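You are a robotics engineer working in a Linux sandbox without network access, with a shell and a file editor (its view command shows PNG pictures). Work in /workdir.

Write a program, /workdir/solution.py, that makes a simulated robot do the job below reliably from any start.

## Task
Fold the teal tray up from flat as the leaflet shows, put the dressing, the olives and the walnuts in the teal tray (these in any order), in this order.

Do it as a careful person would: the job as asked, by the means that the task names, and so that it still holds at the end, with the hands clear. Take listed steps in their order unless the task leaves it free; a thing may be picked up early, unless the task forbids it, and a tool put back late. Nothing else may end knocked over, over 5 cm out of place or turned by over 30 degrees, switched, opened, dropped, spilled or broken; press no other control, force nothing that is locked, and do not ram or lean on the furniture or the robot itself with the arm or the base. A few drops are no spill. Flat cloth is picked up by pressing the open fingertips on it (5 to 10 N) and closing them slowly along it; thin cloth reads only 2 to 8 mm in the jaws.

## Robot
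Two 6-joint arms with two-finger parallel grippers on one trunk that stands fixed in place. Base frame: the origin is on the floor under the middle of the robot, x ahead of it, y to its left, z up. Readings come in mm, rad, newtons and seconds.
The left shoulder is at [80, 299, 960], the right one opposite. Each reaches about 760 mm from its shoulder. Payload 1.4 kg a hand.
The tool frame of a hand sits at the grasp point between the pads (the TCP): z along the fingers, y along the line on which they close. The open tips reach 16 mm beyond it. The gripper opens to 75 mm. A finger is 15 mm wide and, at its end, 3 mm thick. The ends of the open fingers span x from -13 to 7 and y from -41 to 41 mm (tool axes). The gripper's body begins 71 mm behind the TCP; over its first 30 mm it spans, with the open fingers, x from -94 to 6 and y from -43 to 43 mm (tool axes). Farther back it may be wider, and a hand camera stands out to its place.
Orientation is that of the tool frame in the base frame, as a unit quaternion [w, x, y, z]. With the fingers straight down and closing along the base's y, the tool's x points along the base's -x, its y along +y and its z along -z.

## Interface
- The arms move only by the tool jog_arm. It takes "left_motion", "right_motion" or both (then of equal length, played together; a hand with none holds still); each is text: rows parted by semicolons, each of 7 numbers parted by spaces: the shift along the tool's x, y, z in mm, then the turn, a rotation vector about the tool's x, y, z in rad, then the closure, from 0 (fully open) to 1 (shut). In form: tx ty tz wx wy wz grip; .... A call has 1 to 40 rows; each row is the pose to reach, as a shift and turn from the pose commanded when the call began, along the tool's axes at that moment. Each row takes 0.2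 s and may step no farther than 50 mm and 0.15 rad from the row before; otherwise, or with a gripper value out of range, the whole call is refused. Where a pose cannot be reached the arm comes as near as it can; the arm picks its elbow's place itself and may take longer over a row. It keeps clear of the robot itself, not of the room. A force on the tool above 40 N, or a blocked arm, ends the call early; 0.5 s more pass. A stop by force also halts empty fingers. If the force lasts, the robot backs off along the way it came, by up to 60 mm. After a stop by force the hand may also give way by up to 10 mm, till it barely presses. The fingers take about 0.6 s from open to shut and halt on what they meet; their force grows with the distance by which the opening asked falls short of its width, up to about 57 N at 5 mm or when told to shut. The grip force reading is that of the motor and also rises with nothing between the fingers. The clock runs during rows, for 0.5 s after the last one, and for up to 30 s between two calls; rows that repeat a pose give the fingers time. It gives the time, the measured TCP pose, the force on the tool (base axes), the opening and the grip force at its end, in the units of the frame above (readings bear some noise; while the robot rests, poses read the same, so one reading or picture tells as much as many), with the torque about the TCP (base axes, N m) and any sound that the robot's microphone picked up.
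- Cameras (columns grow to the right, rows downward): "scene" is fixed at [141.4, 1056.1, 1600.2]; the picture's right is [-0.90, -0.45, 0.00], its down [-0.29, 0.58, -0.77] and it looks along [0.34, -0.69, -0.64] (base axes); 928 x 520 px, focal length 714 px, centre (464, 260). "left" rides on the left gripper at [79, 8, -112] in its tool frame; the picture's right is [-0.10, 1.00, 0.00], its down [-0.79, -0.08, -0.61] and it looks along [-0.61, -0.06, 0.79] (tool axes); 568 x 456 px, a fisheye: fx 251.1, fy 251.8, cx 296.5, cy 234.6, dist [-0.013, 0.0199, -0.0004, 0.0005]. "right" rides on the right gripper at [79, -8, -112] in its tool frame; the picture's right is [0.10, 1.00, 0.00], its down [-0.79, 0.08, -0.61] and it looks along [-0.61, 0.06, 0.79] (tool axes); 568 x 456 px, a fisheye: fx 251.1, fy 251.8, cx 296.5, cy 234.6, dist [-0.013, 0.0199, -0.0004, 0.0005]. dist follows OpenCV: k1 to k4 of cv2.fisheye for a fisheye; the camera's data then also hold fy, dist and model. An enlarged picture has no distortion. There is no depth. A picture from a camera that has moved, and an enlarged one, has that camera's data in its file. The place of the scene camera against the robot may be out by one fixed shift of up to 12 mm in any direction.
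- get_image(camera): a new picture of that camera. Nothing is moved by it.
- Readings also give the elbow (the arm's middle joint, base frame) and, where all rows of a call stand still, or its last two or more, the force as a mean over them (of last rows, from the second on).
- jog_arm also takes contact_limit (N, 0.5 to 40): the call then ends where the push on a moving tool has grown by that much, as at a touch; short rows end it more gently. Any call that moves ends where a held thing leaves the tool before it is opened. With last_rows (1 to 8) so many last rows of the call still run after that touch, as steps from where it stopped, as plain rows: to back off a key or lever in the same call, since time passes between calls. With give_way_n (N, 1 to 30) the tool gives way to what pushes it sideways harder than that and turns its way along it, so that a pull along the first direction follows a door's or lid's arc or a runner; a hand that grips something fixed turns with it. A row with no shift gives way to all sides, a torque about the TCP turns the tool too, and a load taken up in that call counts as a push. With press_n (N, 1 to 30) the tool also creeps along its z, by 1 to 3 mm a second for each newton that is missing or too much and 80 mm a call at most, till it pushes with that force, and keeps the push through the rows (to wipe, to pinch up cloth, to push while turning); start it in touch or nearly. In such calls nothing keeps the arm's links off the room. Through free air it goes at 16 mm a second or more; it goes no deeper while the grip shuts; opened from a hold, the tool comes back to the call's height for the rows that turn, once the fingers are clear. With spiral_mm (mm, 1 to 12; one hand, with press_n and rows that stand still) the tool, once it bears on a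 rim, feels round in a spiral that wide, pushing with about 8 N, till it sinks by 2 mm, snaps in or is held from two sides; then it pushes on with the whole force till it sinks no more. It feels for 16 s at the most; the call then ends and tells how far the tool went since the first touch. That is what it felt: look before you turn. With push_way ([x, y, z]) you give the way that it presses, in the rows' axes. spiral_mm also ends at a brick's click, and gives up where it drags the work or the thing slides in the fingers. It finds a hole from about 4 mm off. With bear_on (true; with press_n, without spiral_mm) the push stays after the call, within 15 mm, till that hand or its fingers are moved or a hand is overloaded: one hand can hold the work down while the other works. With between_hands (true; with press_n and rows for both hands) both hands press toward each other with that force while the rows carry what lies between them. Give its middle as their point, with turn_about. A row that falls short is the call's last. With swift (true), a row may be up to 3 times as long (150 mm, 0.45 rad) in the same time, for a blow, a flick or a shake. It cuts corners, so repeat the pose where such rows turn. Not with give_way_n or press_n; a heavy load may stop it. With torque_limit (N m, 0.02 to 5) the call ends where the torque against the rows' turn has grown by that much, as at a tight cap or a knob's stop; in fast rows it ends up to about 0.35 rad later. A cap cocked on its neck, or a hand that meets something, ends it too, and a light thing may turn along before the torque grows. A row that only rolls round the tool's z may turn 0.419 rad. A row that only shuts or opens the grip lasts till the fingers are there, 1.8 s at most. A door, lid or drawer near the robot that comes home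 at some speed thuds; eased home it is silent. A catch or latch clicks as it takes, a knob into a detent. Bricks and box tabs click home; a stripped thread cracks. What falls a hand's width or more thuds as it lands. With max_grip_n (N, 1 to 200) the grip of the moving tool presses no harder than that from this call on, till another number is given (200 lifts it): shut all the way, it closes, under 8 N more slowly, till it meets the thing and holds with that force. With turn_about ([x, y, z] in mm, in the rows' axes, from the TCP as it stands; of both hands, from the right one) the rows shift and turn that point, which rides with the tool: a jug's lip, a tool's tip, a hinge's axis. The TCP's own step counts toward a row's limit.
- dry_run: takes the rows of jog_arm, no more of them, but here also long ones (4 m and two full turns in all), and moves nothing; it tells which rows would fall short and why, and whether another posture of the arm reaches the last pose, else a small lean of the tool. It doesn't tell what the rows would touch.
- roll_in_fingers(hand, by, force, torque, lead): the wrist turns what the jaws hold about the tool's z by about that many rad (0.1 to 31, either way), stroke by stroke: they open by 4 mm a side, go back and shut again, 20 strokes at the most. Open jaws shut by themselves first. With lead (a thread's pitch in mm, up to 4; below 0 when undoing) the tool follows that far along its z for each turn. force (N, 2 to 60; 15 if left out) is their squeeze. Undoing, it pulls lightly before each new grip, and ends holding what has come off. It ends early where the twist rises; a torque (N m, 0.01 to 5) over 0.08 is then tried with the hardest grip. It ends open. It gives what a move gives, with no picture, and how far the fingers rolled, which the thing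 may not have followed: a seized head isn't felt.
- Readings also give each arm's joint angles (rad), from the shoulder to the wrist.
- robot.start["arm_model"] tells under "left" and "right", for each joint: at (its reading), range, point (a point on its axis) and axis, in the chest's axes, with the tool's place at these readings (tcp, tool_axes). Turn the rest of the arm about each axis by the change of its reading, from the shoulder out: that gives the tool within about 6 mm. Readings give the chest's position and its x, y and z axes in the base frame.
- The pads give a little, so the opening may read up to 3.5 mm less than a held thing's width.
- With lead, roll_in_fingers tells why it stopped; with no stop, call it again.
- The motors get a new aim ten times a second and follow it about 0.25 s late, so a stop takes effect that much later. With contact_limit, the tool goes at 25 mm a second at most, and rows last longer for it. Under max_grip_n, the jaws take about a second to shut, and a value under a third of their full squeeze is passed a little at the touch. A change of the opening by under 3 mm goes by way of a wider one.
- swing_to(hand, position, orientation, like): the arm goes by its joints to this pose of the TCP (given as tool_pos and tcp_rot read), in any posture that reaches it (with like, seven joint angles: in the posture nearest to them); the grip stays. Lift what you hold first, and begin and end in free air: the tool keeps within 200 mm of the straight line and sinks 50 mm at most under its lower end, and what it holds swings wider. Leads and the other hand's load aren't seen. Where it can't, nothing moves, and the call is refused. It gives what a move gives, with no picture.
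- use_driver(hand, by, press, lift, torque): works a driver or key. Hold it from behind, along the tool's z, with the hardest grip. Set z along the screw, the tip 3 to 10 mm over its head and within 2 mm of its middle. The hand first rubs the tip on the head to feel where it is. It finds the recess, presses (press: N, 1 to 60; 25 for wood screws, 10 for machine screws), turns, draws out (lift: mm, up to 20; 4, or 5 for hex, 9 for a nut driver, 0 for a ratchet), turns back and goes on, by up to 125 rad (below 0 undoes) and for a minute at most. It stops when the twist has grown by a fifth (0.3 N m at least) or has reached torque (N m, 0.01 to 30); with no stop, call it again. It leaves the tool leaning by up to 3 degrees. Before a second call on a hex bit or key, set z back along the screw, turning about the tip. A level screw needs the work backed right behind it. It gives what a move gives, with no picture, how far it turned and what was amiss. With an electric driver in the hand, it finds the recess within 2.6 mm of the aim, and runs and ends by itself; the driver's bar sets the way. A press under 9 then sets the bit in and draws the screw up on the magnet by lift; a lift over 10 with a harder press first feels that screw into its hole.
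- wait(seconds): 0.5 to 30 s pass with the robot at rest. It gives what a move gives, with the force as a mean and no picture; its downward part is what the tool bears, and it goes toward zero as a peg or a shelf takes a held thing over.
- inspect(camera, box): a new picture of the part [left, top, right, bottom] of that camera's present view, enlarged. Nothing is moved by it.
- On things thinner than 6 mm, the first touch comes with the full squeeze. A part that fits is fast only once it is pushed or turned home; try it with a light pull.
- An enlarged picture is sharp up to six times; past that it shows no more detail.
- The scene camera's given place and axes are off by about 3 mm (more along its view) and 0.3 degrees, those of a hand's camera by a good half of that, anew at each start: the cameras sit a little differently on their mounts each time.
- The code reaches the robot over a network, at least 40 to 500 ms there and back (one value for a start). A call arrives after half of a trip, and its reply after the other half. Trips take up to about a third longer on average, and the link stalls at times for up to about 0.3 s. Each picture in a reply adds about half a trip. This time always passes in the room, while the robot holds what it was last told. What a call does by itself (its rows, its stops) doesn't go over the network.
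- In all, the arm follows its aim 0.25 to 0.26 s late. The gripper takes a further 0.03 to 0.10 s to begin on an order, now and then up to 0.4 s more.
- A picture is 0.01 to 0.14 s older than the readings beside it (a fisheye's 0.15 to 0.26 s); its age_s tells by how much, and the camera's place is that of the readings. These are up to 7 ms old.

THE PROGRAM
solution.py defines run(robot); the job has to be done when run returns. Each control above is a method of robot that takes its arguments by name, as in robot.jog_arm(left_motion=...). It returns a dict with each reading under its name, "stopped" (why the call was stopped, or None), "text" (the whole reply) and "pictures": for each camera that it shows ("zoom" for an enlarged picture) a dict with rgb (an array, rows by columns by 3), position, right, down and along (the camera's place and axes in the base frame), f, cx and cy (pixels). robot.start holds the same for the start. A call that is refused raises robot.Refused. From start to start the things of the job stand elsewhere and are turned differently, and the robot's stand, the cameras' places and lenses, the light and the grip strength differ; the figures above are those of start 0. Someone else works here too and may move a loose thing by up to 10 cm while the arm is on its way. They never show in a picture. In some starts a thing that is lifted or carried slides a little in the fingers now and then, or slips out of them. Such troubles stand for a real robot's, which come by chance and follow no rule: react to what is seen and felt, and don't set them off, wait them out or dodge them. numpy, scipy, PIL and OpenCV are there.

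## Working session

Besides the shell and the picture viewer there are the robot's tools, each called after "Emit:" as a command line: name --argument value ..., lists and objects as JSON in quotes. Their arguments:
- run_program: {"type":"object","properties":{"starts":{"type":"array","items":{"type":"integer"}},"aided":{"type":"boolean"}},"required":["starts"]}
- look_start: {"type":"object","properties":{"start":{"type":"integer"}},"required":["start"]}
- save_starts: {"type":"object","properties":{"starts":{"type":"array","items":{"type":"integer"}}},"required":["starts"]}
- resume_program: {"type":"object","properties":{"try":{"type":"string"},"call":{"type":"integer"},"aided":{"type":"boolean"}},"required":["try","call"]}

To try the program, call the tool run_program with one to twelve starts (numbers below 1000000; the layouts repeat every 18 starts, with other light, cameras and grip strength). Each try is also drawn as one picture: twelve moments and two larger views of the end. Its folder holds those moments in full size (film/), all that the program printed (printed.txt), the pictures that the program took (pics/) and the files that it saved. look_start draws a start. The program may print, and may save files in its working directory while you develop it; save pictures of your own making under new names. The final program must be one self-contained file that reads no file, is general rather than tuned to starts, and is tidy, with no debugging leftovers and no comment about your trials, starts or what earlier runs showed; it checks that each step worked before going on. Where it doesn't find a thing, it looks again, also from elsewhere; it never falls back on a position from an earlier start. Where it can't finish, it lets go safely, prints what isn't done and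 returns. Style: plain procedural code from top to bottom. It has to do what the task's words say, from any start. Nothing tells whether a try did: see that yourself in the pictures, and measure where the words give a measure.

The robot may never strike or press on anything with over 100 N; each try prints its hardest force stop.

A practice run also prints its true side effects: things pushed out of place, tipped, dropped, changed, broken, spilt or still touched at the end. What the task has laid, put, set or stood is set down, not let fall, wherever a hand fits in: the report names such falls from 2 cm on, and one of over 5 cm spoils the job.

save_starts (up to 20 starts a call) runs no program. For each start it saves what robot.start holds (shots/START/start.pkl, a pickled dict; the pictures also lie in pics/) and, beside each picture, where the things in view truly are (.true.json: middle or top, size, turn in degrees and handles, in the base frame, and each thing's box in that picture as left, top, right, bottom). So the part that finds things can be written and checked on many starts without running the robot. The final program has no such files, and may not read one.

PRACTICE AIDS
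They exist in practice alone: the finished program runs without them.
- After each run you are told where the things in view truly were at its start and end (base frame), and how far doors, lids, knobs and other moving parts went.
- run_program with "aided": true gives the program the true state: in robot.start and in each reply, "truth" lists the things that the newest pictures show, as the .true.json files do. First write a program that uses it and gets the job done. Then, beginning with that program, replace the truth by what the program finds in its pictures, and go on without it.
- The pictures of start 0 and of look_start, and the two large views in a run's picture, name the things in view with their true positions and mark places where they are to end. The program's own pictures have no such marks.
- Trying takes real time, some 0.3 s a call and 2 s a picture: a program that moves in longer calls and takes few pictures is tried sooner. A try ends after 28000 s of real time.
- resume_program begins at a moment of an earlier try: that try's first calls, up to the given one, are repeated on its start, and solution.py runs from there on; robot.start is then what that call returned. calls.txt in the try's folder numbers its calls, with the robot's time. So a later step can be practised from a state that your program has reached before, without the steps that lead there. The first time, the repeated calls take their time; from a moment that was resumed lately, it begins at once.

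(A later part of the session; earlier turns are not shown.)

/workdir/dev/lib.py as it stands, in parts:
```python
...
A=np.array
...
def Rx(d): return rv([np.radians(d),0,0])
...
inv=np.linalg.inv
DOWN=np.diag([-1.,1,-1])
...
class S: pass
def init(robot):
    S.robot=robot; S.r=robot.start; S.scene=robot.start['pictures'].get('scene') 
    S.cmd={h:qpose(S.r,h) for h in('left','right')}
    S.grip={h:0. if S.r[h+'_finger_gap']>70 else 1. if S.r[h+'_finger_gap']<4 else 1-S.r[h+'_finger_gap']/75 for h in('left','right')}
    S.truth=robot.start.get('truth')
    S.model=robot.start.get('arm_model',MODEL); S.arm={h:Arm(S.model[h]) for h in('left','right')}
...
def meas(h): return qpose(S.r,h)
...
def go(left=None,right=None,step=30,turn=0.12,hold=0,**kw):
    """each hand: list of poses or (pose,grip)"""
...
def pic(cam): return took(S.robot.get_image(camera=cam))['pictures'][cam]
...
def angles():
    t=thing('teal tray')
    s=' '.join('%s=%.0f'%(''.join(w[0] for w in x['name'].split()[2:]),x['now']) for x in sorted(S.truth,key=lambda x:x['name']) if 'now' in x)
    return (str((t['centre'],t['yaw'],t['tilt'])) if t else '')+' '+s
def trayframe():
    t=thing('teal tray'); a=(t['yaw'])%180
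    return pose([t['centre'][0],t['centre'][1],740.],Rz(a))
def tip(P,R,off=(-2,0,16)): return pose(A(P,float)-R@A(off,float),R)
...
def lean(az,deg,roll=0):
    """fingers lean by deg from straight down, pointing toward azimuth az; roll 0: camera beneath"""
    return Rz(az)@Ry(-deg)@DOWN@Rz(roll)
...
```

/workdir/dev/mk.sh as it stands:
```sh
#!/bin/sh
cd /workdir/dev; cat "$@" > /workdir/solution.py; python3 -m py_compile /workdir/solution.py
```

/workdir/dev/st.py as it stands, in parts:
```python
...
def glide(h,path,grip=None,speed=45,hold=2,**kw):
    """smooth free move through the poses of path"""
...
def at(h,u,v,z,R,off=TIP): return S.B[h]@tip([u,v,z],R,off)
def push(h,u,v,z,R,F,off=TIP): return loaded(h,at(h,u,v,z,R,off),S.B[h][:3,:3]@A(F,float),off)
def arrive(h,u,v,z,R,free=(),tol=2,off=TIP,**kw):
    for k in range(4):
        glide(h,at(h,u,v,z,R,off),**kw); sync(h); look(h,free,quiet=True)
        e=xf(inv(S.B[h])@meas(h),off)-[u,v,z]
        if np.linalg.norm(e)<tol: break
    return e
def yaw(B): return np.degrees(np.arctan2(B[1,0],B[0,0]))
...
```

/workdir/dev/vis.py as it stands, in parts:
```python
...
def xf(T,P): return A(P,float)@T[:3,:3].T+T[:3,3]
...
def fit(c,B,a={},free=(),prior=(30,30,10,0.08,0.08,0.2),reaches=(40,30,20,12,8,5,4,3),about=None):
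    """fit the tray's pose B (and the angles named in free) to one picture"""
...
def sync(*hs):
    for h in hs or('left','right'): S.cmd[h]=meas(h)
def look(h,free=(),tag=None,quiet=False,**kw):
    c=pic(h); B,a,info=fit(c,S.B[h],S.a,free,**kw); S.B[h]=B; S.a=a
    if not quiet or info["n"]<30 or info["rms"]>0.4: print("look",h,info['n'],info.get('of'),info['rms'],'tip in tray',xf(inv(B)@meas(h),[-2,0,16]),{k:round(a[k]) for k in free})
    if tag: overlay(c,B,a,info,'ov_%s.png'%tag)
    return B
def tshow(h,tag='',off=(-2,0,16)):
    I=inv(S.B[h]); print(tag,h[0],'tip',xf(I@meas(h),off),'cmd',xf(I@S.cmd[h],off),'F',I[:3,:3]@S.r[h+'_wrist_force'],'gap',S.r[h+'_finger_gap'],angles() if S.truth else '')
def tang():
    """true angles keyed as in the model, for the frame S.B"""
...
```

Emit:
run_program --starts '[2]' --aided true

```text
start 2: the program ran to its end; ended at 37 s after 24 calls; force stops 0; side effects: none; picture: runs/025_start2/film.png
truly, at the start (base frame, mm): teal tray middle [413.0, 118.0, 741.0], turned -82.0 degrees; dressing middle [659.0, -130.0, 796.0], turned -46.0 degrees; teal tray inside top [417.0, 118.0, 742.0], turned -82.0 degrees; olives middle [667.0, -209.0, 790.0], turned -38.0 degrees; walnuts middle [675.0, -289.0, 783.0], turned -30.0 degrees; teal tray front wall middle [347.0, 109.0, 741.0], turned to -0.0 degrees (shut 90.0, open 0.0); teal tray left front ear middle [332.0, 230.0, 741.0], turned to 0.0 degrees (shut 90.0, open 0.0); teal tray right front ear middle [365.0, -12.0, 741.0], turned to 0.0 degrees (shut 90.0, open 0.0); teal tray left outer wall middle [396.0, 244.0, 741.0], turned to 0.0 degrees (shut 90.0, open 0.0); teal tray right outer wall middle [431.0, -8.0, 741.0], turned to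 0.0 degrees (shut 90.0, open 0.0); teal tray left wall top middle [393.0, 267.0, 741.0], turned to -0.0 degrees (shut 90.0, open 0.0); teal tray right wall top middle [434.0, -31.0, 741.0], turned to -0.0 degrees (shut 90.0, open 0.0); teal tray back wall middle [480.0, 127.0, 741.0], turned to -0.0 degrees (shut 90.0, open 0.0); teal tray left inner wall middle [390.0, 289.0, 741.0], turned to -0.0 degrees (shut 90.0, open 0.0); teal tray right inner wall middle [437.0, -53.0, 741.0], turned to -0.0 degrees (shut 90.0, open 0.0); teal tray left back ear middle [461.0, 248.0, 741.0], turned to 0.0 degrees (shut 90.0, open 0.0)
truly, at the end (base frame, mm): teal tray middle [357.0, 119.0, 741.0], turned -82.0 degrees; dressing middle [659.0, -130.0, 796.0], turned -46.0 degrees; teal tray inside top [361.0, 119.0, 742.0], turned -82.0 degrees; olives middle [667.0, -209.0, 790.0], turned -38.0 degrees; walnuts middle [675.0, -289.0, 783.0], turned -30.0 degrees; teal tray left back ear middle [404.0, 249.0, 748.0], turned to -0.0 degrees (shut 90.0, open 0.0); teal tray back wall middle [422.0, 128.0, 749.0], turned to 22.6 degrees (shut 90.0, open 0.0); teal tray left outer wall middle [340.0, 244.0, 741.0], turned to 0.1 degrees (shut 90.0, open 0.0); teal tray left wall top middle [337.0, 268.0, 741.0], turned to 0.1 degrees (shut 90.0, open 0.0); teal tray left inner wall middle [334.0, 290.0, 741.0], turned to 0.0 degrees (shut 90.0, open 0.0); teal tray left front ear middle [282.0, 232.0, 755.0], turned to 0.0 degrees (shut 90.0, open 0.0); teal tray front wall middle [298.0, 110.0, 757.0], turned to 48.6 degrees (shut 90.0, open 0.0); teal tray right back ear middle [437.0, 6.0, 748.0], turned to -0.0 degrees (shut 90.0, open 0.0); teal tray right inner wall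 middle [381.0, -53.0, 741.0], turned to -0.0 degrees (shut 90.0, open 0.0); teal tray right front ear middle [316.0, -11.0, 755.0], turned to 0.0 degrees (shut 90.0, open 0.0); teal tray right wall top middle [378.0, -30.0, 741.0], turned to -0.0 degrees (shut 90.0, open 0.0)
truly, parts that move: teal tray front wall turns from 90 (shut) to 0 (open) degrees: -0 at the start, -0 to 48.6 on the way, 48.6 at the end; teal tray left front ear turns from 90 (shut) to 0 (open) degrees: 0 at the start, 0 to 0 on the way, 0 at the end; teal tray right front ear turns from 90 (shut) to 0 (open) degrees: 0 at the start, 0 to 0 on the way, 0 at the end; teal tray left outer wall turns from 90 (shut) to 0 (open) degrees: 0 at the start, 0 to 0.1 on the way, 0.1 at the end; teal tray right outer wall turns from 90 (shut) to 0 (open) degrees: 0 at the start, 0 to 0.1 on the way, -0 at the end; teal tray left wall top turns from 90 (shut) to 0 (open) degrees: -0 at the start, -0 to 0.1 on the way, 0.1 at the end; teal tray right wall top turns from 90 (shut) to 0 (open) degrees: -0 at the start, -0 to -0 on the way, -0 at the end; teal tray back wall turns from 90 (shut) to 0 (open) degrees: -0 at the start, -0 to 28.9 on the way, 22.6 at the end
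[ 0.2 -1.1 -1.5]
[-0.3  1.   0.4]
H 20.04998251392308 179.45205796124984
squeezed l tip [ -0.6 -81.2  -2.6] cmd [14.1 -0.1 -0.1] F [  2.8 -13.8   2.8] gap 0.0 [414, 118, 741] -82 t0| W 0 0 | +e 0 -0 o0 t-0 i-0 | -e 0 -0 o0 t-0 i?
squeezed r tip [-4.1 81.2  0.9] cmd [ 9.1 15.  19.7] F [ 4.2 12.6  0.5] gap 0.0 [414, 118, 741] -82 t0| W 0 0 | +e 0 -0 o0 t-0 i-0 | -e 0 -0 o0 t-0 i?
12 l tip [ -0.8 -83.6   6.5] cmd [11.5 -3.  10.9] F [  0.1 -15.   -1. ] gap 0.0 [415, 120, 741] -84 t0| W 11 10 | +e 0 -0 o0 t-0 i-0 | -e 0 -0 o0 t0 i?
12 r tip [ 0.4 79.   9.4] cmd [12.3 12.8 32.1] F [ 1.3 14.9  0.2] gap 0.0 [415, 120, 741] -84 t0| W 11 10 | +e 0 -0 o0 t-0 i-0 | -e 0 -0 o0 t0 i?
30 l tip [  0.2 -78.7  19.2] cmd [10.7 -3.7 23.8] F [  0.2 -13.8   2.9] gap 0.0 [414, 121, 741] -84 t0| W 32 29 | +e 0 -0 o0 t-0 i-0 | -e 0 -0 o0 t0 i?
30 r tip [ 1.9 73.9 22.4] cmd [11.2 12.8 43.3] F [ 0.8 13.4  2.9] gap 0.0 [414, 121, 741] -84 t0| W 32 29 | +e 0 -0 o0 t-0 i-0 | -e 0 -0 o0 t0 i?
54 l tip [11.1 -7.3 37.7] cmd [ 9.  -5.  37.8] F [-0.6 -3.9 -0.2] gap 0.0 [357, 119, 741] -82 t0| W 49 23 | +e 0 -0 o0 t0 i-0 | -e 0 -0 o-0 t-0 i-0
54 r tip [ 5.8 15.1 51.1] cmd [ 9.1 12.6 53.8] F [ 2.6 -3.4 -2.1] gap 0.0 [357, 119, 741] -82 t0| W 49 23 | +e 0 -0 o0 t0 i-0 | -e 0 -0 o-0 t-0 i-0
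76 l tip [ 8.9 -6.3 43.9] cmd [ 7.  -6.3 45. ] F [2.2 3.7 0.5] gap 0.0 [357, 119, 741] -82 t0| W 49 23 | +e 0 -0 o0 t0 i-0 | -e 0 -0 o-0 t-0 i-0
76 r tip [ 5.8 12.  55.3] cmd [ 6.7 12.1 57.1] F [ 0.1 -0.  -0.9] gap 0.0 [357, 119, 741] -82 t0| W 49 23 | +e 0 -0 o0 t0 i-0 | -e 0 -0 o-0 t-0 i-0
free l tip [ -0.4 -98.8  23.2] cmd [   0. -100.   24.] F [1.2 1.5 0.3] gap 0.0 [357, 119, 741] -82 t0| W 49 23 | +e 0 -0 o0 t0 i-0 | -e 0 -0 o-0 t-0 i-0
look left 156 163 0.37 tip in tray [  59.4 -135.8  127.1] {('wall', 1): 51, ('wall', -1): 18}
```

```bash
cd /workdir/dev; cat > w.py <<'EOF'
SIDE={'left':-1,'right':1}
OFF=A([4,0,16.5])
W=[('wall',1),('wall',-1)]
def both(f,**kw): return go(left=f('left',-1),right=f('right',1),**kw)
def cs(a): return np.cos(np.radians(a)),np.sin(np.radians(a))
def squeeze():
    R={'left':lean(180,22),'right':lean(0,22)}
    for h,s in SIDE.items():
        glide(h,[at(h,-s*30,s*110,150,R[h],OFF)],grip=1); arrive(h,0,s*100,30,R[h],off=OFF,tol=30)
    for h,s in SIDE.items(): print(arrive(h,0,s*95,5,R[h],free=W,off=OFF))
    H=20
    for k in range(3):
        p=[xf(push(h,0,s*90,0,R[h],[0,-s*H,0],OFF),OFF) for h,s in SIDE.items()]
        q=[xf(at(h,0,s*90,0,R[h],OFF),OFF) for h,s in SIDE.items()]
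        n=S.B['left'][:3,1]; H*=((q[1]-q[0])@n-16)/((q[1]-q[0]-p[1]+p[0])@n)
    print('H',H,(q[1]-q[0])@n)
    def arc(h,s,angs,F,low=0):
        rows=[]
        for a in angs:
            v=48+42*cs(a)[0]
            rows.append(push(h,0,s*v,42*cs(a)[1]-low,Rx(-s*(90-v)/4)@R[h],[0,-s*min(F,H*(v-8)/82),0],OFF))
        return rows
    both(lambda h,s:[at(h,0,s*94,0,R[h],OFF),push(h,0,s*94,0,R[h],[0,0,-4],OFF)],step=4)
    both(lambda h,s:[push(h,0,s*90,0,R[h],[0,-s*H*f,-4],OFF) for f in(0.3,0.6,0.9,1,1)]+arc(h,s,(4,8,12,12,17,22,27,32,32),H),step=49)
    for h in SIDE: tshow(h,'first',OFF)
    both(lambda h,s:arc(h,s,[29],H*.65)+arc(h,s,[24],H*.35)+arc(h,s,[16],0)+[at(h,0,s*97,8,R[h],OFF)],step=49,hold=2); tshow('left','free',OFF)
    S.a.update({k:12 for k in W}); sync()
    for h in SIDE: look(h,W)
    for h,s in SIDE.items(): print(arrive(h,0,s*94,3,R[h],free=W,off=OFF))
    low=42*cs(min(S.a[k] for k in W))[1]-2
    both(lambda h,s:[push(h,0,s*90,2,R[h],[0,-s*13*f,0],OFF) for f in(0.3,0.6,1)],step=49)
    for angs in((18,24,30),(38,46,54),(62,70,78),(86,94,100)):
        both(lambda h,s:arc(h,s,angs,13,low),step=49,hold=1)
        for h in SIDE: tshow(h,angs[-1],OFF)
    pic('left')
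    both(lambda h,s:arc(h,s,[80],5,low)+arc(h,s,[60],2,low)+[at(h,0,s*95,24,R[h],OFF)],step=20,hold=1); tshow('left','free',OFF)
    S.a.update({k:45 for k in W}); sync(); look('left',W)
    both(lambda h,s:[at(h,-s*10,s*95,70,R[h],OFF),at(h,-s*70,s*80,130,R[h],OFF)])
    glide('right',tip([330,-200,930],DOWN))
def crease(s,end=17,le=12):
    h='left'; R0=lean(180,le); k=('wall',s)
    def P(g,phi,z=1.5,N=0,w=11):
        R=Rx(s*phi)@R0; y=-s*np.sign(R0[1,1]); off=A([4,y*(g/2+2.2),16.5])
        return push(h,0,s*w,z,R,[0,0,-N],off),1-g/75
    glide(h,P(75,6,70)[0],grip=0); sync(h); look(h,W)
    w=46+42*cs(S.a[k])[0]-62
    glide(h,P(75,6,12,w=w)[0]); sync(h); look(h,W)
    go(left=[P(75,6,5,w=w),P(75,6,w=w),P(75,6,N=8,w=w),P(75,6,N=16,w=w)],step=8); tshow(h,'down')
    for g,phi,N in[(66,11,16),(60,17,16),(52,26,16),(42,32,16),(30,32,18),(22,32,22),(end,32,26)]:
        go(left=P(g,phi,N=N,w=w),turn=0.06,hold=2); tshow(h,'g%d'%g)
    pic(h)
    go(left=[P(35,32,N=12,w=w),P(62,20,N=8,w=w),P(62,20,10,w=w),P(62,20,60,w=w)],turn=0.1); tshow(h,'free')
    S.a[k]=82; sync(h); look(h,W,tag='c%d'%s)
EOF
cat > e16.py <<'EOF'
def run(robot):
    init(robot)
    B=trayframe(); S.B={'left':B,'right':B}
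    squeeze()
    crease(-1); crease(1,le=22)
EOF
./mk.sh lib.py vis.py st.py w.py e16.py
```

```text
(no output)
```

Emit:
run_program --starts '[2]' --aided true

```text
start 2: the program ran to its end; ended at 90 s after 74 calls; force stops 0; side effects: none; picture: runs/026_start2/film.png
truly, at the start (base frame, mm): teal tray middle [413.0, 118.0, 741.0], turned -82.0 degrees; dressing middle [659.0, -130.0, 796.0], turned -46.0 degrees; teal tray inside top [417.0, 118.0, 742.0], turned -82.0 degrees; olives middle [667.0, -209.0, 790.0], turned -38.0 degrees; walnuts middle [675.0, -289.0, 783.0], turned -30.0 degrees; teal tray front wall middle [347.0, 109.0, 741.0], turned to -0.0 degrees (shut 90.0, open 0.0); teal tray left front ear middle [332.0, 230.0, 741.0], turned to 0.0 degrees (shut 90.0, open 0.0); teal tray right front ear middle [365.0, -12.0, 741.0], turned to 0.0 degrees (shut 90.0, open 0.0); teal tray left outer wall middle [396.0, 244.0, 741.0], turned to 0.0 degrees (shut 90.0, open 0.0); teal tray right outer wall middle [431.0, -8.0, 741.0], turned to 0.0 degrees (shut 90.0, open 0.0); teal tray left wall top middle [393.0, 267.0, 741.0], turned to -0.0 degrees (shut 90.0, open 0.0); teal tray right wall top middle [434.0, -31.0, 741.0], turned to -0.0 degrees (shut 90.0, open 0.0); teal tray back wall middle [480.0, 127.0, 741.0], turned to -0.0 degrees (shut 90.0, open 0.0); teal tray left inner wall middle [390.0, 289.0, 741.0], turned to -0.0 degrees (shut 90.0, open 0.0); teal tray right inner wall middle [437.0, -53.0, 741.0], turned to -0.0 degrees (shut 90.0, open 0.0); teal tray left back ear middle [461.0, 248.0, 741.0], turned to 0.0 degrees (shut 90.0, open 0.0)
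truly, at the end (base frame, mm): teal tray middle [385.0, 122.0, 741.0], turned -83.0 degrees; dressing middle [659.0, -130.0, 796.0], turned -46.0 degrees; teal tray inside top [389.0, 122.0, 742.0], turned -83.0 degrees; olives middle [667.0, -209.0, 790.0], turned -38.0 degrees; walnuts middle [675.0, -289.0, 783.0], turned -30.0 degrees; teal tray front wall middle [319.0, 113.0, 743.0], turned to 4.4 degrees (shut 90.0, open 0.0); teal tray back wall middle [452.0, 130.0, 741.0], turned to 0.8 degrees (shut 90.0, open 0.0); teal tray left front ear middle [305.0, 235.0, 743.0], turned to 0.1 degrees (shut 90.0, open 0.0); teal tray right front ear middle [336.0, -8.0, 743.0], turned to 0.1 degrees (shut 90.0, open 0.0); teal tray left outer wall middle [369.0, 248.0, 741.0], turned to 0.2 degrees (shut 90.0, open 0.0); teal tray right outer wall middle [402.0, -4.0, 741.0], turned to 0.2 degrees (shut 90.0, open 0.0); teal tray left wall top middle [366.0, 271.0, 741.0], turned to -0.0 degrees (shut 90.0, open 0.0); teal tray right wall top middle [405.0, -27.0, 741.0], turned to 0.0 degrees (shut 90.0, open 0.0); teal tray left back ear middle [434.0, 252.0, 742.0], turned to 1.2 degrees (shut 90.0, open 0.0); teal tray right back ear middle [466.0, 9.0, 742.0], turned to 1.3 degrees (shut 90.0, open 0.0); teal tray left inner wall middle [363.0, 293.0, 741.0], turned to -0.0 degrees (shut 90.0, open 0.0)
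truly, parts that move: teal tray front wall turns from 90 (shut) to 0 (open) degrees: -0 at the start, -0 to 4.7 on the way, 4.4 at the end; teal tray left front ear turns from 90 (shut) to 0 (open) degrees: 0 at the start, 0 to 0.1 on the way, 0.1 at the end; teal tray right front ear turns from 90 (shut) to 0 (open) degrees: 0 at the start, 0 to 0.1 on the way, 0.1 at the end; teal tray left outer wall turns from 90 (shut) to 0 (open) degrees: 0 at the start, 0 to 0.2 on the way, 0.2 at the end; teal tray right outer wall turns from 90 (shut) to 0 (open) degrees: 0 at the start, 0 to 0.2 on the way, 0.2 at the end; teal tray left wall top turns from 90 (shut) to 0 (open) degrees: -0 at the start, -0 to -0 on the way, -0 at the end; teal tray right wall top turns from 90 (shut) to 0 (open) degrees: -0 at the start, -0 to -0 on the way, 0 at the end; teal tray back wall turns from 90 (shut) to 0 (open) degrees: -0 at the start, -0 to 0.8 on the way, 0.8 at the end
F [-1.4 -3.3  7.4] gap 51.2 [390, 122, 741] -82 t0| W 4 1 | +e 0 1 o0 t-0 i-0 | -e 0 1 o0 t0 i0
g42 l tip [ -5.7 -45.4  11.3] cmd [  4.6 -18.1  -4.7] F [-1.3 -2.9  8.5] gap 40.9 [391, 122, 741] -82 t0| W 4 1 | +e 0 1 o0 t-0 i-0 | -e 0 1 o0 t0 i0
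g30 l tip [ -5.5 -38.7   7.6] cmd [  6.2  -8.7 -10.5] F [ 0.3 -2.6 11.2] gap 29.2 [390, 122, 741] -82 t0| W 4 1 | +e 0 1 o0 t-0 i-0 | -e 0 1 o0 t0 i0
g22 l tip [ -5.2 -35.2   4.4] cmd [  9.3   2.7 -17.2] F [ 0.6 -2.8 14.7] gap 21.4 [390, 122, 741] -82 t0| W 4 1 | +e 0 1 o0 t-0 i-0 | -e 0 1 o0 t0 i0
g17 l tip [ -3.8 -30.9   1.2] cmd [ 12.5  12.9 -22.9] F [ 0.8 -2.6 17.3] gap 16.3 [391, 122, 741] -82 t0| W 4 1 | +e 0 1 o0 t-0 i-0 | -e 0 1 o0 t0 i0
free l tip [ -4.2 -57.7  69. ] cmd [ -5.8 -56.6  73. ] F [-2.1 -1.9 -1.3] gap 61.6 [390, 122, 741] -82 t0| W 4 1 | +e 0 1 o0 t-0 i-0 | -e 0 1 o0 t0 i0
look left 107 111 0.28 tip in tray [ -7.3 -54.8  66.4] {('wall', 1): 0, ('wall', -1): 42}
look left 144 144 0.13 tip in tray [-0.2 50.3 82.9] {('wall', 1): 5, ('wall', -1): 1}
look left 128 128 0.12 tip in tray [-9.  63.6 21.1] {('wall', 1): 5, ('wall', -1): 0}
down l tip [-2.4 67.4  7.1] cmd [ 5.8 78.1  2.6] F [-0.6 -1.  13.4] gap 74.4 [390, 122, 741] -82 t0| W 4 1 | +e 0 1 o0 t-0 i-0 | -e 0 1 o0 t0 i0
g66 l tip [-1.8 62.6 10. ] cmd [ 3.9 66.5  4.9] F [ 0.3  2.2 13.4] gap 66.2 [388, 122, 741] -82 t0| W 4 1 | +e 0 1 o0 t-0 i-0 | -e 0 1 o0 t0 i0
g60 l tip [-1.8 58.3 12.9] cmd [ 1.9 55.3  6.2] F [-0.7  1.4 13.6] gap 59.5 [388, 122, 741] -83 t0| W 4 1 | +e 0 1 o0 t-0 i-0 | -e 0 1 o0 t0 i0
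g52 l tip [-1.7 52.8 16.2] cmd [-0.5 39.7  4.8] F [-0.2  1.9 14.8] gap 51.8 [387, 122, 741] -83 t0| W 4 1 | +e 0 1 o0 t-0 i-0 | -e 0 1 o0 t0 i0
g42 l tip [-1.8 47.5 16.1] cmd [-1.8 27.8  0.2] F [-0.7  1.7 12.9] gap 41.0 [386, 122, 741] -83 t0| W 4 1 | +e 0 1 o0 t-0 i-0 | -e 0 1 o0 t0 i0
g30 l tip [-1.1 42.4 12.8] cmd [-1.5 19.2 -5.6] F [-1.9  2.4 12.7] gap 29.2 [386, 122, 741] -83 t0| W 4 1 | +e 0 1 o0 t-0 i-0 | -e 0 1 o0 t0 i0
g22 l tip [-1.1 39.2 10.5] cmd [ -0.8  10.1 -12. ] F [-0.8  2.7 15.9] gap 21.4 [385, 122, 741] -83 t0| W 4 1 | +e 0 1 o0 t-0 i-0 | -e 0 1 o0 t0 i0
g17 l tip [-0.7 37.2  8.6] cmd [ -0.1   2.2 -17.5] F [-0.7  2.4 20.4] gap 16.4 [385, 122, 741] -83 t0| W 4 1 | +e 0 1 o0 t-0 i-0 | -e 0 1 o0 t0 i0
free l tip [-1.6 56.1 73.3] cmd [-5.4 56.1 73.9] F [ 0.6  0.9 -1. ] gap 62.0 [385, 122, 741] -83 t0| W 4 1 | +e 0 1 o0 t-0 i-0 | -e 0 1 o0 t0 i0
look left 113 116 0.25 tip in tray [-1.8 51.7 70.2] {('wall', 1): 50, ('wall', -1): 1}
```

```bash
cd /workdir; cut -c1-170 runs/026_start2/printed.txt | head -24
```

```text
[ 0.1 -1.  -0.4]
[ 0.6  0.7 -0.2]
H 20.087149780842033 179.59955232265352
first l tip [11.9 -4.8 22.5] cmd [10.5 -3.8 25.4] F [ 0.1  0.4 -0.1] gap 0.0 [395, 120, 741] -83 t0| W 3 1 | +e 0 0 o-0 t-0 i-0 | -e 0 0 o0 t-0 i?
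first r tip [ 8.2 15.3 41.9] cmd [11.1 12.7 44.7] F [ 1.1 -0.2 -0.7] gap 0.0 [395, 120, 741] -83 t0| W 3 1 | +e 0 0 o-0 t-0 i-0 | -e 0 0 o0 t-0 i?
free l tip [  0.9 -97.    9. ] cmd [  0. -97.   8.] F [ 1.1  2.  -0.1] gap 0.0 [395, 120, 741] -83 t0| W 3 1 | +e 0 0 o-0 t-0 i-0 | -e 0 0 o0 t-0 i-0
look left 97 97 0.24 tip in tray [ -10.1 -113.1   12.6] {('wall', 1): 3, ('wall', -1): 5}
look right 111 112 0.14 tip in tray [-4.2 77.1  9. ] {('wall', 1): 1, ('wall', -1): 0}
[-1.5  4.1  0.2]
[-0.3 -0.4  0.6]
30 l tip [  8.2 -30.8  24.9] cmd [  7.4 -27.7  25.9] F [ 0.3  0.9 -0. ] gap 0.0 [388, 122, 741] -82 t0| W 4 1 | +e 0 1 o0 t-0 i-0 | -e 0 1 o0 t0 i-0
30 r tip [ 9.7 38.  38.3] cmd [ 8.3 36.4 38.7] F [ 1.3  0.  -0.6] gap 0.0 [388, 122, 741] -82 t0| W 4 1 | +e 0 1 o0 t-0 i-0 | -e 0 1 o0 t0 i-0
54 l tip [  9.4 -17.9  39.5] cmd [  7.3 -16.8  41.8] F [ 0.  -0.4 -2.2] gap 0.0 [388, 122, 741] -82 t0| W 4 1 | +e 0 1 o0 t-0 i-0 | -e 0 1 o0 t0 i-0
54 r tip [ 8.2 27.  52.2] cmd [ 7.5 25.4 53.5] F [ 1.7 -2.3  0.5] gap 0.0 [388, 122, 741] -82 t0| W 4 1 | +e 0 1 o0 t-0 i-0 | -e 0 1 o0 t0 i-0
78 l tip [ 9.2 -8.8 49.1] cmd [ 6.7 -6.5 51.5] F [-0.2  1.1 -0.2] gap 0.0 [388, 122, 741] -82 t0| W 4 1 | +e 0 1 o0 t-0 i-0 | -e 0 1 o0 t0 i-0
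78 r tip [ 7.2 14.9 58.8] cmd [ 6.1 14.3 61.5] F [ 2.  -1.7 -1. ] gap 0.0 [388, 122, 741] -82 t0| W 4 1 | +e 0 1 o0 t-0 i-0 | -e 0 1 o0 t0 i-0
100 l tip [  6.8 -10.   50.1] cmd [ 4.5 -7.7 51.1] F [0.3 0.8 0.4] gap 0.0 [388, 122, 741] -82 t0| W 4 1 | +e 0 1 o0 t-0 i-0 | -e 0 1 o0 t0 i-0
100 r tip [ 3.9 14.2 55.5] cmd [ 3.8 12.9 57.5] F [ 0.2 -0.3  0.1] gap 0.0 [388, 122, 741] -82 t0| W 4 1 | +e 0 1 o0 t-0 i-0 | -e 0 1 o0 t0 i-0
free l tip [ -2.9 -97.   25. ] cmd [  0. -95.  24.] F [-0.9  1.9  0.8] gap 0.0 [388, 122, 741] -82 t0| W 4 1 | +e 0 1 o0 t-0 i-0 | -e 0 1 o0 t0 i0
look left 88 88 0.23 tip in tray [-24.  -93.3  26.1] {('wall', 1): 3, ('wall', -1): 20}
look left 147 148 0.18 tip in tray [  5.8 -58.3  77.6] {('wall', 1): 3, ('wall', -1): 2}
look left 120 120 0.16 tip in tray [ -6.  -65.2  17.7] {('wall', 1): 3, ('wall', -1): 2}
down l tip [ -5.6 -64.4   5. ] cmd [ -2.6 -61.8  -0.2] F [ 0.3  1.7 11.8] gap 74.9 [388, 122, 741] -82 t0| W 4 1 | +e 0 1 o0 t-0 i-0 | -e 0 1 o0 t0 i0
g66 l tip [ -6.  -59.9   7.8] cmd [ -1.  -50.5   1.2] F [-0.4 -1.1 11.6] gap 65.5 [389, 122, 741] -82 t0| W 4 1 | +e 0 1 o0 t-0 i-0 | -e 0 1 o0 t0 i0
```

```bash
cd /workdir/dev; cat > e17.py <<'EOF'
def trial(le,N,frac):
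    R={'left':lean(180,le),'right':lean(0 if yaw(S.B['left'])<125 else 180,le)}
    for h,s in SIDE.items(): arrive(h,0,s*95,6,R[h],off=OFF,tol=2.5)
    H=20
    for k in range(3):
        p=[xf(push(h,0,s*90,0,R[h],[0,-s*H,0],OFF),OFF) for h,s in SIDE.items()]
        q=[xf(at(h,0,s*90,0,R[h],OFF),OFF) for h,s in SIDE.items()]
        n=S.B['left'][:3,1]; H*=((q[1]-q[0])@n-16)/((q[1]-q[0]-p[1]+p[0])@n)
    H*=frac
    both(lambda h,s:[at(h,0,s*93,0,R[h],OFF),push(h,0,s*93,0,R[h],[0,0,-3],OFF)],step=4)
    both(lambda h,s:[push(h,0,s*90,0,R[h],[0,-s*H*f,-max(3,N*f)],OFF) for f in(0.25,0.5,0.75,1,1)],step=49)
    sep=lambda:(xf(meas('right'),OFF)-xf(meas('left'),OFF))@n
    t=''
    for h in SIDE:
        B,a,info=fit(pic(h),S.B[h],S.a); t+=' %s F%.0f,%.0f'%(xf(inv(B)@meas(h),OFF)[1:],A(S.r[h+'_wrist_force'])@n,S.r[h+'_wrist_force'][2])
    s1=sep()
    both(lambda h,s:[push(h,0,s*90,z,R[h],[0,-s*H,-N*f],OFF) for z,f in((0,0.5),(1,0),(4,0),(7,0),(7,0))],step=49)
    print('lean',le,'N',N,'H %.0f'%H,t,'sep %.0f %.0f'%(s1,sep()),angles()[:36])
    both(lambda h,s:[push(h,0,s*90,z,R[h],[0,-s*H*f,0],OFF) for z,f in((5,0.6),(4,0.3),(4,0))]+[at(h,0,s*100,12,R[h],OFF)],step=49,hold=1)
    sync()
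    if sep()<150 or 1:
        for h in SIDE: look(h,quiet=True)
def run(robot):
    init(robot)
    B=trayframe(); S.B={'left':B,'right':B}
    R={'left':lean(180,22),'right':lean(0 if yaw(B)<125 else 180,22)}
    for h,s in SIDE.items():
        glide(h,[at(h,-s*30,s*110,150,R[h],OFF)],grip=1); arrive(h,0,s*100,30,R[h],off=OFF,tol=30)
    for le,N in[(22,10),(22,4),(10,10),(22,16),(10,4),(22,10),(10,16),(22,4)]: trial(le,N,0.92)
EOF
./mk.sh lib.py vis.py st.py w.py e17.py
```

```text
(no output)
```

Emit:
run_program --starts '[2,17,10]' --aided true

```text
start 2: the program ran to its end; ended at 119 s after 130 calls; force stops 0; side effects: none; picture: runs/027_start2/film.png
truly, at the start (base frame, mm): teal tray middle [413.0, 118.0, 741.0], turned -82.0 degrees; dressing middle [659.0, -130.0, 796.0], turned -46.0 degrees; teal tray inside top [417.0, 118.0, 742.0], turned -82.0 degrees; olives middle [667.0, -209.0, 790.0], turned -38.0 degrees; walnuts middle [675.0, -289.0, 783.0], turned -30.0 degrees; teal tray front wall middle [347.0, 109.0, 741.0], turned to -0.0 degrees (shut 90.0, open 0.0); teal tray left front ear middle [332.0, 230.0, 741.0], turned to 0.0 degrees (shut 90.0, open 0.0); teal tray right front ear middle [365.0, -12.0, 741.0], turned to 0.0 degrees (shut 90.0, open 0.0); teal tray left outer wall middle [396.0, 244.0, 741.0], turned to 0.0 degrees (shut 90.0, open 0.0); teal tray right outer wall middle [431.0, -8.0, 741.0], turned to 0.0 degrees (shut 90.0, open 0.0); teal tray left wall top middle [393.0, 267.0, 741.0], turned to -0.0 degrees (shut 90.0, open 0.0); teal tray right wall top middle [434.0, -31.0, 741.0], turned to -0.0 degrees (shut 90.0, open 0.0); teal tray back wall middle [480.0, 127.0, 741.0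], turned to -0.0 degrees (shut 90.0, open 0.0); teal tray left inner wall middle [390.0, 289.0, 741.0], turned to -0.0 degrees (shut 90.0, open 0.0); teal tray right inner wall middle [437.0, -53.0, 741.0], turned to -0.0 degrees (shut 90.0, open 0.0); teal tray left back ear middle [461.0, 248.0, 741.0], turned to 0.0 degrees (shut 90.0, open 0.0)
truly, at the end (base frame, mm): teal tray middle [413.0, 130.0, 741.0], turned -91.0 degrees; dressing middle [659.0, -130.0, 796.0], turned -46.0 degrees; teal tray inside top [417.0, 130.0, 742.0], turned -91.0 degrees; olives middle [667.0, -209.0, 790.0], turned -38.0 degrees; walnuts middle [675.0, -289.0, 783.0], turned -30.0 degrees; teal tray front wall middle [346.0, 131.0, 741.0], turned to 1.3 degrees (shut 90.0, open 0.0); teal tray back wall middle [480.0, 128.0, 741.0], turned to 1.3 degrees (shut 90.0, open 0.0); teal tray right front ear middle [346.0, 8.0, 742.0], turned to 0.4 degrees (shut 90.0, open 0.0); teal tray left back ear middle [480.0, 251.0, 741.0], turned to 0.1 degrees (shut 90.0, open 0.0); teal tray left front ear middle [350.0, 253.0, 741.0], turned to 0.1 degrees (shut 90.0, open 0.0); teal tray right outer wall middle [411.0, 3.0, 741.0], turned to 0.1 degrees (shut 90.0, open 0.0); teal tray left outer wall middle [415.0, 257.0, 741.0], turned to 0.0 degrees (shut 90.0, open 0.0); teal tray right wall top middle [411.0, -21.0, 741.0], turned to 0.1 degrees (shut 90.0, open 0.0); teal tray left wall top middle [416.0, 280.0, 741.0], turned to -0.0 degrees (shut 90.0, open 0.0); teal tray right inner wall middle [410.0, -43.0, 741.0], turned to 0.0 degrees (shut 90.0, open 0.0); teal tray left inner wall middle [416.0, 303.0, 741.0], turned to -0.0 degrees (shut 90.0, open 0.0)
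truly, parts that move: teal tray front wall turns from 90 (shut) to 0 (open) degrees: -0 at the start, -0.1 to 7.7 on the way, 1.3 at the end; teal tray left front ear turns from 90 (shut) to 0 (open) degrees: 0 at the start, 0 to 0.2 on the way, 0.1 at the end; teal tray right front ear turns from 90 (shut) to 0 (open) degrees: 0 at the start, 0 to 0.4 on the way, 0.4 at the end; teal tray left outer wall turns from 90 (shut) to 0 (open) degrees: 0 at the start, 0 to 0.1 on the way, 0 at the end; teal tray right outer wall turns from 90 (shut) to 0 (open) degrees: 0 at the start, 0 to 0.3 on the way, 0.1 at the end; teal tray left wall top turns from 90 (shut) to 0 (open) degrees: -0 at the start, -0 to -0 on the way, -0 at the end; teal tray right wall top turns from 90 (shut) to 0 (open) degrees: -0 at the start, -0 to 0.1 on the way, 0.1 at the end; teal tray back wall turns from 90 (shut) to 0 (open) degrees: -0 at the start, -0 to 7.7 on the way, 1.3 at the end
lean 22 N 10 H 18  [-90.1   0.3] F-15,7 [88.8  0.8] F15,6 sep 163 164 [414, 120, 745] -82 t0| W -0 0 | +e 
lean 22 N 4 H 19  [-90.3   1.3] F-16,4 [88.4  0.4] F12,2 sep 163 165 [414, 122, 747] -85 t1| W -0 0 | +e 
lean 10 N 10 H 20  [-90.   -1.5] F-13,6 [88.9 -0.4] F18,5 sep 163 165 [413, 126, 743] -87 t1| W 7 7 | +e 0
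lean 22 N 16 H 19  [-90.4  -0.3] F-15,12 [88.9  0.5] F12,12 sep 164 165 [413, 127, 742] -88 t1| W 8 8 | +e 0
lean 10 N 4 H 20  [-90.4   1.3] F-13,4 [88.9 -0.5] F17,4 sep 164 166 [413, 127, 741] -88 t0| W 4 5 | +e 0
lean 22 N 10 H 19  [-90.5   0.7] F-13,11 [88.8  0.7] F15,8 sep 164 166 [413, 128, 742] -91 t1| W 7 7 | +e 0
lean 10 N 16 H 20  [-90.5   0.8] F-12,15 [88.9 -0.4] F11,12 sep 164 166 [414, 128, 743] -91 t1| W 6 5 | +e 0
lean 22 N 4 H 19  [-90.4   1.5] F-14,6 [89.   1.3] F14,0 sep 165 166 [413, 130, 742] -92 t1| W 6 7 | +e 0

start 17: the program ran to its end; ended at 124 s after 124 calls; force stops 0; side effects: none; picture: runs/027_start17/film.png
truly, at the start (base frame, mm): teal tray middle [442.0, 24.0, 741.0], turned -36.0 degrees; dressing middle [527.0, -262.0, 796.0], turned 8.0 degrees; teal tray inside top [444.0, 27.0, 742.0], turned -36.0 degrees; olives middle [597.0, -301.0, 790.0], turned 16.0 degrees; walnuts middle [666.0, -341.0, 783.0], turned 24.0 degrees; teal tray left wall top middle [320.0, 112.0, 741.0], turned to -0.0 degrees (shut 90.0, open 0.0); teal tray left outer wall middle [339.0, 98.0, 741.0], turned to 0.0 degrees (shut 90.0, open 0.0); teal tray left inner wall middle [302.0, 125.0, 741.0], turned to -0.0 degrees (shut 90.0, open 0.0); teal tray left front ear middle [304.0, 42.0, 741.0], turned to 0.0 degrees (shut 90.0, open 0.0); teal tray left back ear middle [381.0, 148.0, 741.0], turned to 0.0 degrees (shut 90.0, open 0.0); teal tray front wall middle [403.0, -31.0, 741.0], turned to -0.0 degrees (shut 90.0, open 0.0); teal tray back wall middle [481.0, 78.0, 741.0], turned to -0.0 degrees (shut 90.0, open 0.0); teal tray right outer wall middle [545.0, -50.0, 741.0], turned to 0.0 degrees (shut 90.0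, open 0.0); teal tray right front ear middle [503.0, -101.0, 741.0], turned to 0.0 degrees (shut 90.0, open 0.0); teal tray right back ear middle [580.0, 5.0, 741.0], turned to 0.0 degrees (shut 90.0, open 0.0); teal tray right wall top middle [564.0, -64.0, 741.0], turned to -0.0 degrees (shut 90.0, open 0.0)
truly, at the end (base frame, mm): teal tray middle [417.0, -11.0, 741.0], turned -33.0 degrees; dressing middle [527.0, -262.0, 796.0], turned 8.0 degrees; teal tray inside top [419.0, -7.0, 742.0], turned -33.0 degrees; olives middle [597.0, -301.0, 790.0], turned 16.0 degrees; walnuts middle [666.0, -341.0, 783.0], turned 24.0 degrees; teal tray back wall middle [453.0, 45.0, 741.0], turned to 1.3 degrees (shut 90.0, open 0.0); teal tray front wall middle [380.0, -67.0, 741.0], turned to 1.3 degrees (shut 90.0, open 0.0); teal tray left front ear middle [278.0, 2.0, 741.0], turned to 0.1 degrees (shut 90.0, open 0.0); teal tray left back ear middle [350.0, 111.0, 741.0], turned to 0.0 degrees (shut 90.0, open 0.0); teal tray right back ear middle [555.0, -23.0, 742.0], turned to 0.2 degrees (shut 90.0, open 0.0); teal tray right front ear middle [483.0, -132.0, 741.0], turned to 0.1 degrees (shut 90.0, open 0.0); teal tray left outer wall middle [310.0, 59.0, 741.0], turned to 0.0 degrees (shut 90.0, open 0.0); teal tray right outer wall middle [523.0, -80.0, 741.0], turned to 0.3 degrees (shut 90.0, open 0.0); teal tray left wall top middle [291.0, 72.0, 741.0], turned to 0.0 degrees (shut 90.0, open 0.0); teal tray right wall top middle [542.0, -93.0, 741.0], turned to 0.0 degrees (shut 90.0, open 0.0); teal tray left inner wall middle [272.0, 84.0, 741.0], turned to 0.0 degrees (shut 90.0, open 0.0)
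truly, parts that move: teal tray left wall top turns from 90 (shut) to 0 (open) degrees: -0 at the start, -0 to -0 on the way, 0 at the end; teal tray left outer wall turns from 90 (shut) to 0 (open) degrees: 0 at the start, 0 to 0.1 on the way, 0 at the end; teal tray left inner wall turns from 90 (shut) to 0 (open) degrees: -0 at the start, -0 to -0 on the way, 0 at the end; teal tray left front ear turns from 90 (shut) to 0 (open) degrees: 0 at the start, 0 to 0.1 on the way, 0.1 at the end; teal tray left back ear turns from 90 (shut) to 0 (open) degrees: 0 at the start, 0 to 0 on the way, 0 at the end; teal tray front wall turns from 90 (shut) to 0 (open) degrees: -0 at the start, -0 to 5.5 on the way, 1.3 at the end; teal tray back wall turns from 90 (shut) to 0 (open) degrees: -0 at the start, -0 to 4.6 on the way, 1.3 at the end; teal tray right outer wall turns from 90 (shut) to 0 (open) degrees: 0 at the start, 0 to 0.4 on the way, 0.3 at the end
lean 22 N 10 H 19  [-89.5   2.7] F-15,15 [89.2  3.7] F16,3 sep 159 36 [409, -15, 741] -37 t0| W 1 1 | +e 0
lean 22 N 4 H 19  [-89.8   2.6] F-16,10 [89.4  3.1] F14,3 sep 160 160 [412, -12, 742] -37 t1| W 6 5 | +e 0
lean 10 N 10 H 20  [-89.8   4.6] F-16,17 [89.6  4.6] F18,10 sep 161 160 [413, -12, 741] -36 t1| W 3 2 | +e 0
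lean 22 N 16 H 19  [-89.8   3. ] F-15,19 [89.7  2.7] F13,13 sep 161 159 [415, -10, 742] -35 t1| W 4 4 | +e 0
lean 10 N 4 H 20  [-89.6   4.2] F-16,10 [89.6  3.6] F20,10 sep 160 160 [415, -13, 741] -36 t0| W 3 2 | +e 0
lean 22 N 10 H 19  [-89.6   1.2] F-15,11 [89.5  1.6] F17,2 sep 160 159 [418, -10, 743] -34 t1| W 5 4 | +e 0
lean 10 N 16 H 20  [-90.    2.8] F-14,18 [89.8  2.8] F17,16 sep 161 160 [415, -13, 741] -34 t0| W 5 4 | +e 0
lean 22 N 4 H 19  [-89.8   2.6] F-16,8 [89.2  3.4] F13,1 sep 159 158 [418, -9, 742] -33 t1| W 4 3 | +e 0

start 10: the program ran to its end; ended at 144 s after 150 calls; force stops 0; side effects: none; picture: runs/027_start10/film.png
truly, at the start (base frame, mm): teal tray middle [375.0, 18.0, 741.0], turned 94.0 degrees; dressing middle [318.0, -372.0, 796.0], turned 51.0 degrees; teal tray inside top [371.0, 18.0, 742.0], turned 94.0 degrees; olives middle [396.0, -354.0, 790.0], turned 59.0 degrees; walnuts middle [474.0, -336.0, 783.0], turned 67.0 degrees; teal tray back wall middle [308.0, 14.0, 741.0], turned to -0.0 degrees (shut 90.0, open 0.0); teal tray left back ear middle [318.0, -108.0, 741.0], turned to 0.0 degrees (shut 90.0, open 0.0); teal tray right back ear middle [302.0, 136.0, 741.0], turned to 0.0 degrees (shut 90.0, open 0.0); teal tray left outer wall middle [383.0, -108.0, 741.0], turned to 0.0 degrees (shut 90.0, open 0.0); teal tray front wall middle [442.0, 23.0, 741.0], turned to -0.0 degrees (shut 90.0, open 0.0); teal tray right outer wall middle [367.0, 145.0, 741.0], turned to 0.0 degrees (shut 90.0, open 0.0); teal tray left wall top middle [385.0, -132.0, 741.0], turned to -0.0 degrees (shut 90.0, open 0.0); teal tray right wall top middle [365.0, 168.0, 741.0], turned to -0.0 degrees (shut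 90.0, open 0.0); teal tray left inner wall middle [386.0, -154.0, 741.0], turned to -0.0 degrees (shut 90.0, open 0.0); teal tray left front ear middle [448.0, -100.0, 741.0], turned to 0.0 degrees (shut 90.0, open 0.0); teal tray right inner wall middle [364.0, 191.0, 741.0], turned to -0.0 degrees (shut 90.0, open 0.0)
truly, at the end (base frame, mm): teal tray middle [319.0, 34.0, 741.0], turned 89.0 degrees; dressing middle [318.0, -372.0, 796.0], turned 51.0 degrees; teal tray inside top [315.0, 34.0, 742.0], turned 89.0 degrees; olives middle [396.0, -354.0, 790.0], turned 59.0 degrees; walnuts middle [474.0, -336.0, 783.0], turned 67.0 degrees; teal tray back wall middle [252.0, 35.0, 741.0], turned to -0.0 degrees (shut 90.0, open 0.0); teal tray front wall middle [386.0, 34.0, 741.0], turned to 0.2 degrees (shut 90.0, open 0.0); teal tray left back ear middle [252.0, -88.0, 741.0], turned to 0.1 degrees (shut 90.0, open 0.0); teal tray right back ear middle [255.0, 158.0, 741.0], turned to 0.1 degrees (shut 90.0, open 0.0); teal tray left outer wall middle [318.0, -93.0, 741.0], turned to -0.0 degrees (shut 90.0, open 0.0); teal tray left front ear middle [383.0, -89.0, 741.0], turned to 0.1 degrees (shut 90.0, open 0.0); teal tray right front ear middle [385.0, 156.0, 741.0], turned to 0.0 degrees (shut 90.0, open 0.0); teal tray right outer wall middle [320.0, 161.0, 741.0], turned to -0.0 degrees (shut 90.0, open 0.0); teal tray left wall top middle [317.0, -116.0, 741.0], turned to 0.0 degrees (shut 90.0, open 0.0); teal tray right wall top middle [320.0, 185.0, 741.0], turned to 0.0 degrees (shut 90.0, open 0.0); teal tray left inner wall middle [317.0, -139.0, 741.0], turned to 0.0 degrees (shut 90.0, open 0.0)
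truly, parts that move: teal tray back wall turns from 90 (shut) to 0 (open) degrees: -0 at the start, -0 to 9.3 on the way, -0 at the end; teal tray left back ear turns from 90 (shut) to 0 (open) degrees: 0 at the start, 0 to 0.1 on the way, 0.1 at the end; teal tray right back ear turns from 90 (shut) to 0 (open) degrees: 0 at the start, 0 to 0.1 on the way, 0.1 at the end; teal tray left outer wall turns from 90 (shut) to 0 (open) degrees: 0 at the start, 0 to 0.2 on the way, -0 at the end; teal tray front wall turns from 90 (shut) to 0 (open) degrees: -0 at the start, -0 to 8.8 on the way, 0.2 at the end; teal tray right outer wall turns from 90 (shut) to 0 (open) degrees: 0 at the start, 0 to 0.1 on the way, -0 at the end; teal tray left wall top turns from 90 (shut) to 0 (open) degrees: -0 at the start, -0 to -0 on the way, 0 at the end; teal tray right wall top turns from 90 (shut) to 0 (open) degrees: -0 at the start, -0 to -0 on the way, 0 at the end
 far as the arm can: row 1 (row 1: the arm would meet the other arm; short by 11.0 mm and 0.052 rad)', 'right hand out of reach, approached as far as the arm can: row 1 (row 1: the arm would meet the other arm; short by 10.0 mm and 0.035 rad)']
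lean 10 N 4 H 21  [-90.1   2.9] F-10,7 [88.8  1.2] F11,3 sep 170 169 [385, 21, 741] 87 t0| W 1 1 | +e 0 0
lean 22 N 10 H 20  [-90.1   2.9] F-14,17 [88.5  2.4] F15,6 sep 164 167 [387, 22, 742] 87 t2| W 3 3 | +e 0 0
   ! ['right hand out of reach, approached as far as the arm can: row 4 (row 4: the arm would meet the other arm; short by 3.0 mm and 0.07 rad)']
   ! ['right hand out of reach, approached as far as the arm can: row 1 (row 1: the arm would meet the other arm; short by 3.0 mm and 0.035 rad)']
   ! ['right hand out of reach, approached as far as the arm can: row 1 (row 1: the arm would meet the other arm; short by 4.0 mm and 0.035 rad)']
   ! ['right hand out of reach, approached as far as the arm can: row 2 (row 2: the arm would meet the other arm; short by 6.0 mm and 0.07 rad)']
   ! ['stopped in row 2 (left hand): the arm was blocked (hand on something outside); the commanded pose is now the measured one']
   ! ['left hand out of reach, approached as far as the arm can: row 1 (row 1: the arm would meet the other arm; short by 22.0 mm and 0.07 rad)', 'right hand out of reach, approached as far as the arm can: row 1 (row 1: the arm would meet the other arm; short by 13.0 mm and 0.052 rad)']
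   ! ['left hand out of reach, approached as far as the arm can: row 1 (row 1: the arm would meet the other arm; short by 19.0 mm and 0.087 rad)', 'right hand out of reach, approached as far as the arm can: row 1 (row 1: the arm would meet the other arm; short by 4.0 mm and 0.017 rad)', 'stopped in row 2 (left hand): the arm was blocked (hand on something outside); the commanded pose is now the measured one']
lean 10 N 16 H 21  [-95.8   8.1] F-7,4 [87.4  7.6] F1,1 sep 184 186 [387, 22, 741] 87 t0| W 1 1 | +e 0 0
   ! ['left hand out of reach, approached as far as the arm can: row 1 (row 1: the arm would meet the other arm; short by 4.0 mm and 0.017 rad)', 'right hand out of reach, approached as far as the arm can: row 1 (row 1: the arm would meet the other arm; short by 18.0 mm and 0.07 rad)', 'stopped in row 2 (left hand): the arm was blocked (hand on something outside); the commanded pose is now the measured one']
lean 22 N 4 H 22  [-91.5   3.2] F-18,18 [35.8 19.8] F0,-1 sep 118 69 [332, 32, 741] 89 t0| W -0 0 | +e 0
```

```bash
cd /workdir; cut -c1-210 runs/027_start10/printed.txt | head -12
```

```text
lean 22 N 10 H 20  [-89.3   1.8] F-15,12 [88.9  2.6] F16,12 sep 162 164 [375, 20, 742] 93 t1| W 3 2 | +e 0 0
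lean 22 N 4 H 20  [-89.9   2.8] F-17,8 [88.6  3.3] F15,6 sep 163 165 [378, 20, 742] 91 t1| W 4 4 | +e 0 0
lean 10 N 10 H 21  [-90.2   1.7] F-16,16 [88.9  1.8] F16,10 sep 164 166 [380, 20, 742] 90 t1| W 3 3 | +e 0 0
lean 22 N 16 H 20  [-89.3  -3.6] F-16,10 [88.8  2.5] F13,15 sep 165 164 [383, 21, 741] 88 t0| W 9 9 | +e 0 0
   ! ['left hand out of reach, approached as far as the arm can: row 3 (row 3: the arm would meet the other arm; short by 6.0 mm and 0.035 rad)']
   ! ['left hand out of reach, approached as far as the arm can: row 1 (row 1: the arm would meet the other arm; short by 11.0 mm and 0.052 rad)', 'right hand out of reach, approached as far as the arm can: row
lean 10 N 4 H 21  [-90.1   2.9] F-10,7 [88.8  1.2] F11,3 sep 170 169 [385, 21, 741] 87 t0| W 1 1 | +e 0 0
lean 22 N 10 H 20  [-90.1   2.9] F-14,17 [88.5  2.4] F15,6 sep 164 167 [387, 22, 742] 87 t2| W 3 3 | +e 0 0
   ! ['right hand out of reach, approached as far as the arm can: row 4 (row 4: the arm would meet the other arm; short by 3.0 mm and 0.07 rad)']
   ! ['right hand out of reach, approached as far as the arm can: row 1 (row 1: the arm would meet the other arm; short by 3.0 mm and 0.035 rad)']
   ! ['right hand out of reach, approached as far as the arm can: row 1 (row 1: the arm would meet the other arm; short by 4.0 mm and 0.035 rad)']
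   ! ['right hand out of reach, approached as far as the arm can: row 2 (row 2: the arm would meet the other arm; short by 6.0 mm and 0.07 rad)']
```

```bash
cd /workdir/dev; python3 - <<'EOF'
s=open('w.py').read()
s=s.replace("""    both(lambda h,s:[push(h,0,s*90,0,R[h],[0,-s*H*f,-4],OFF) for f in(0.3,0.6,0.9,1,1)]+arc(h,s,(4,8,12,12,17,22,27,32,32),H),step=49)""",
"""    both(lambda h,s:[push(h,0,s*90,0,R[h],[0,-s*H*f,-max(4,12*f)],OFF) for f in(0.25,0.5,0.75,0.95,0.95)]+[push(h,0,s*90,0,R[h],[0,-s*H*.95,-5],OFF)]+arc(h,s,(1,5,9,13,13,18,23,28,33,33),H),step=49)""")
s=s.replace("S.a.update({k:12 for k in W}); sync()","S.a.update(tang()); sync()").replace("S.a.update({k:45 for k in W})","S.a.update(tang())").replace("S.a[k]=82;","S.a.update(tang());")
open('w.py','w').write(s)
EOF
./mk.sh lib.py vis.py st.py w.py e16.py
```

```text
(no output)
```

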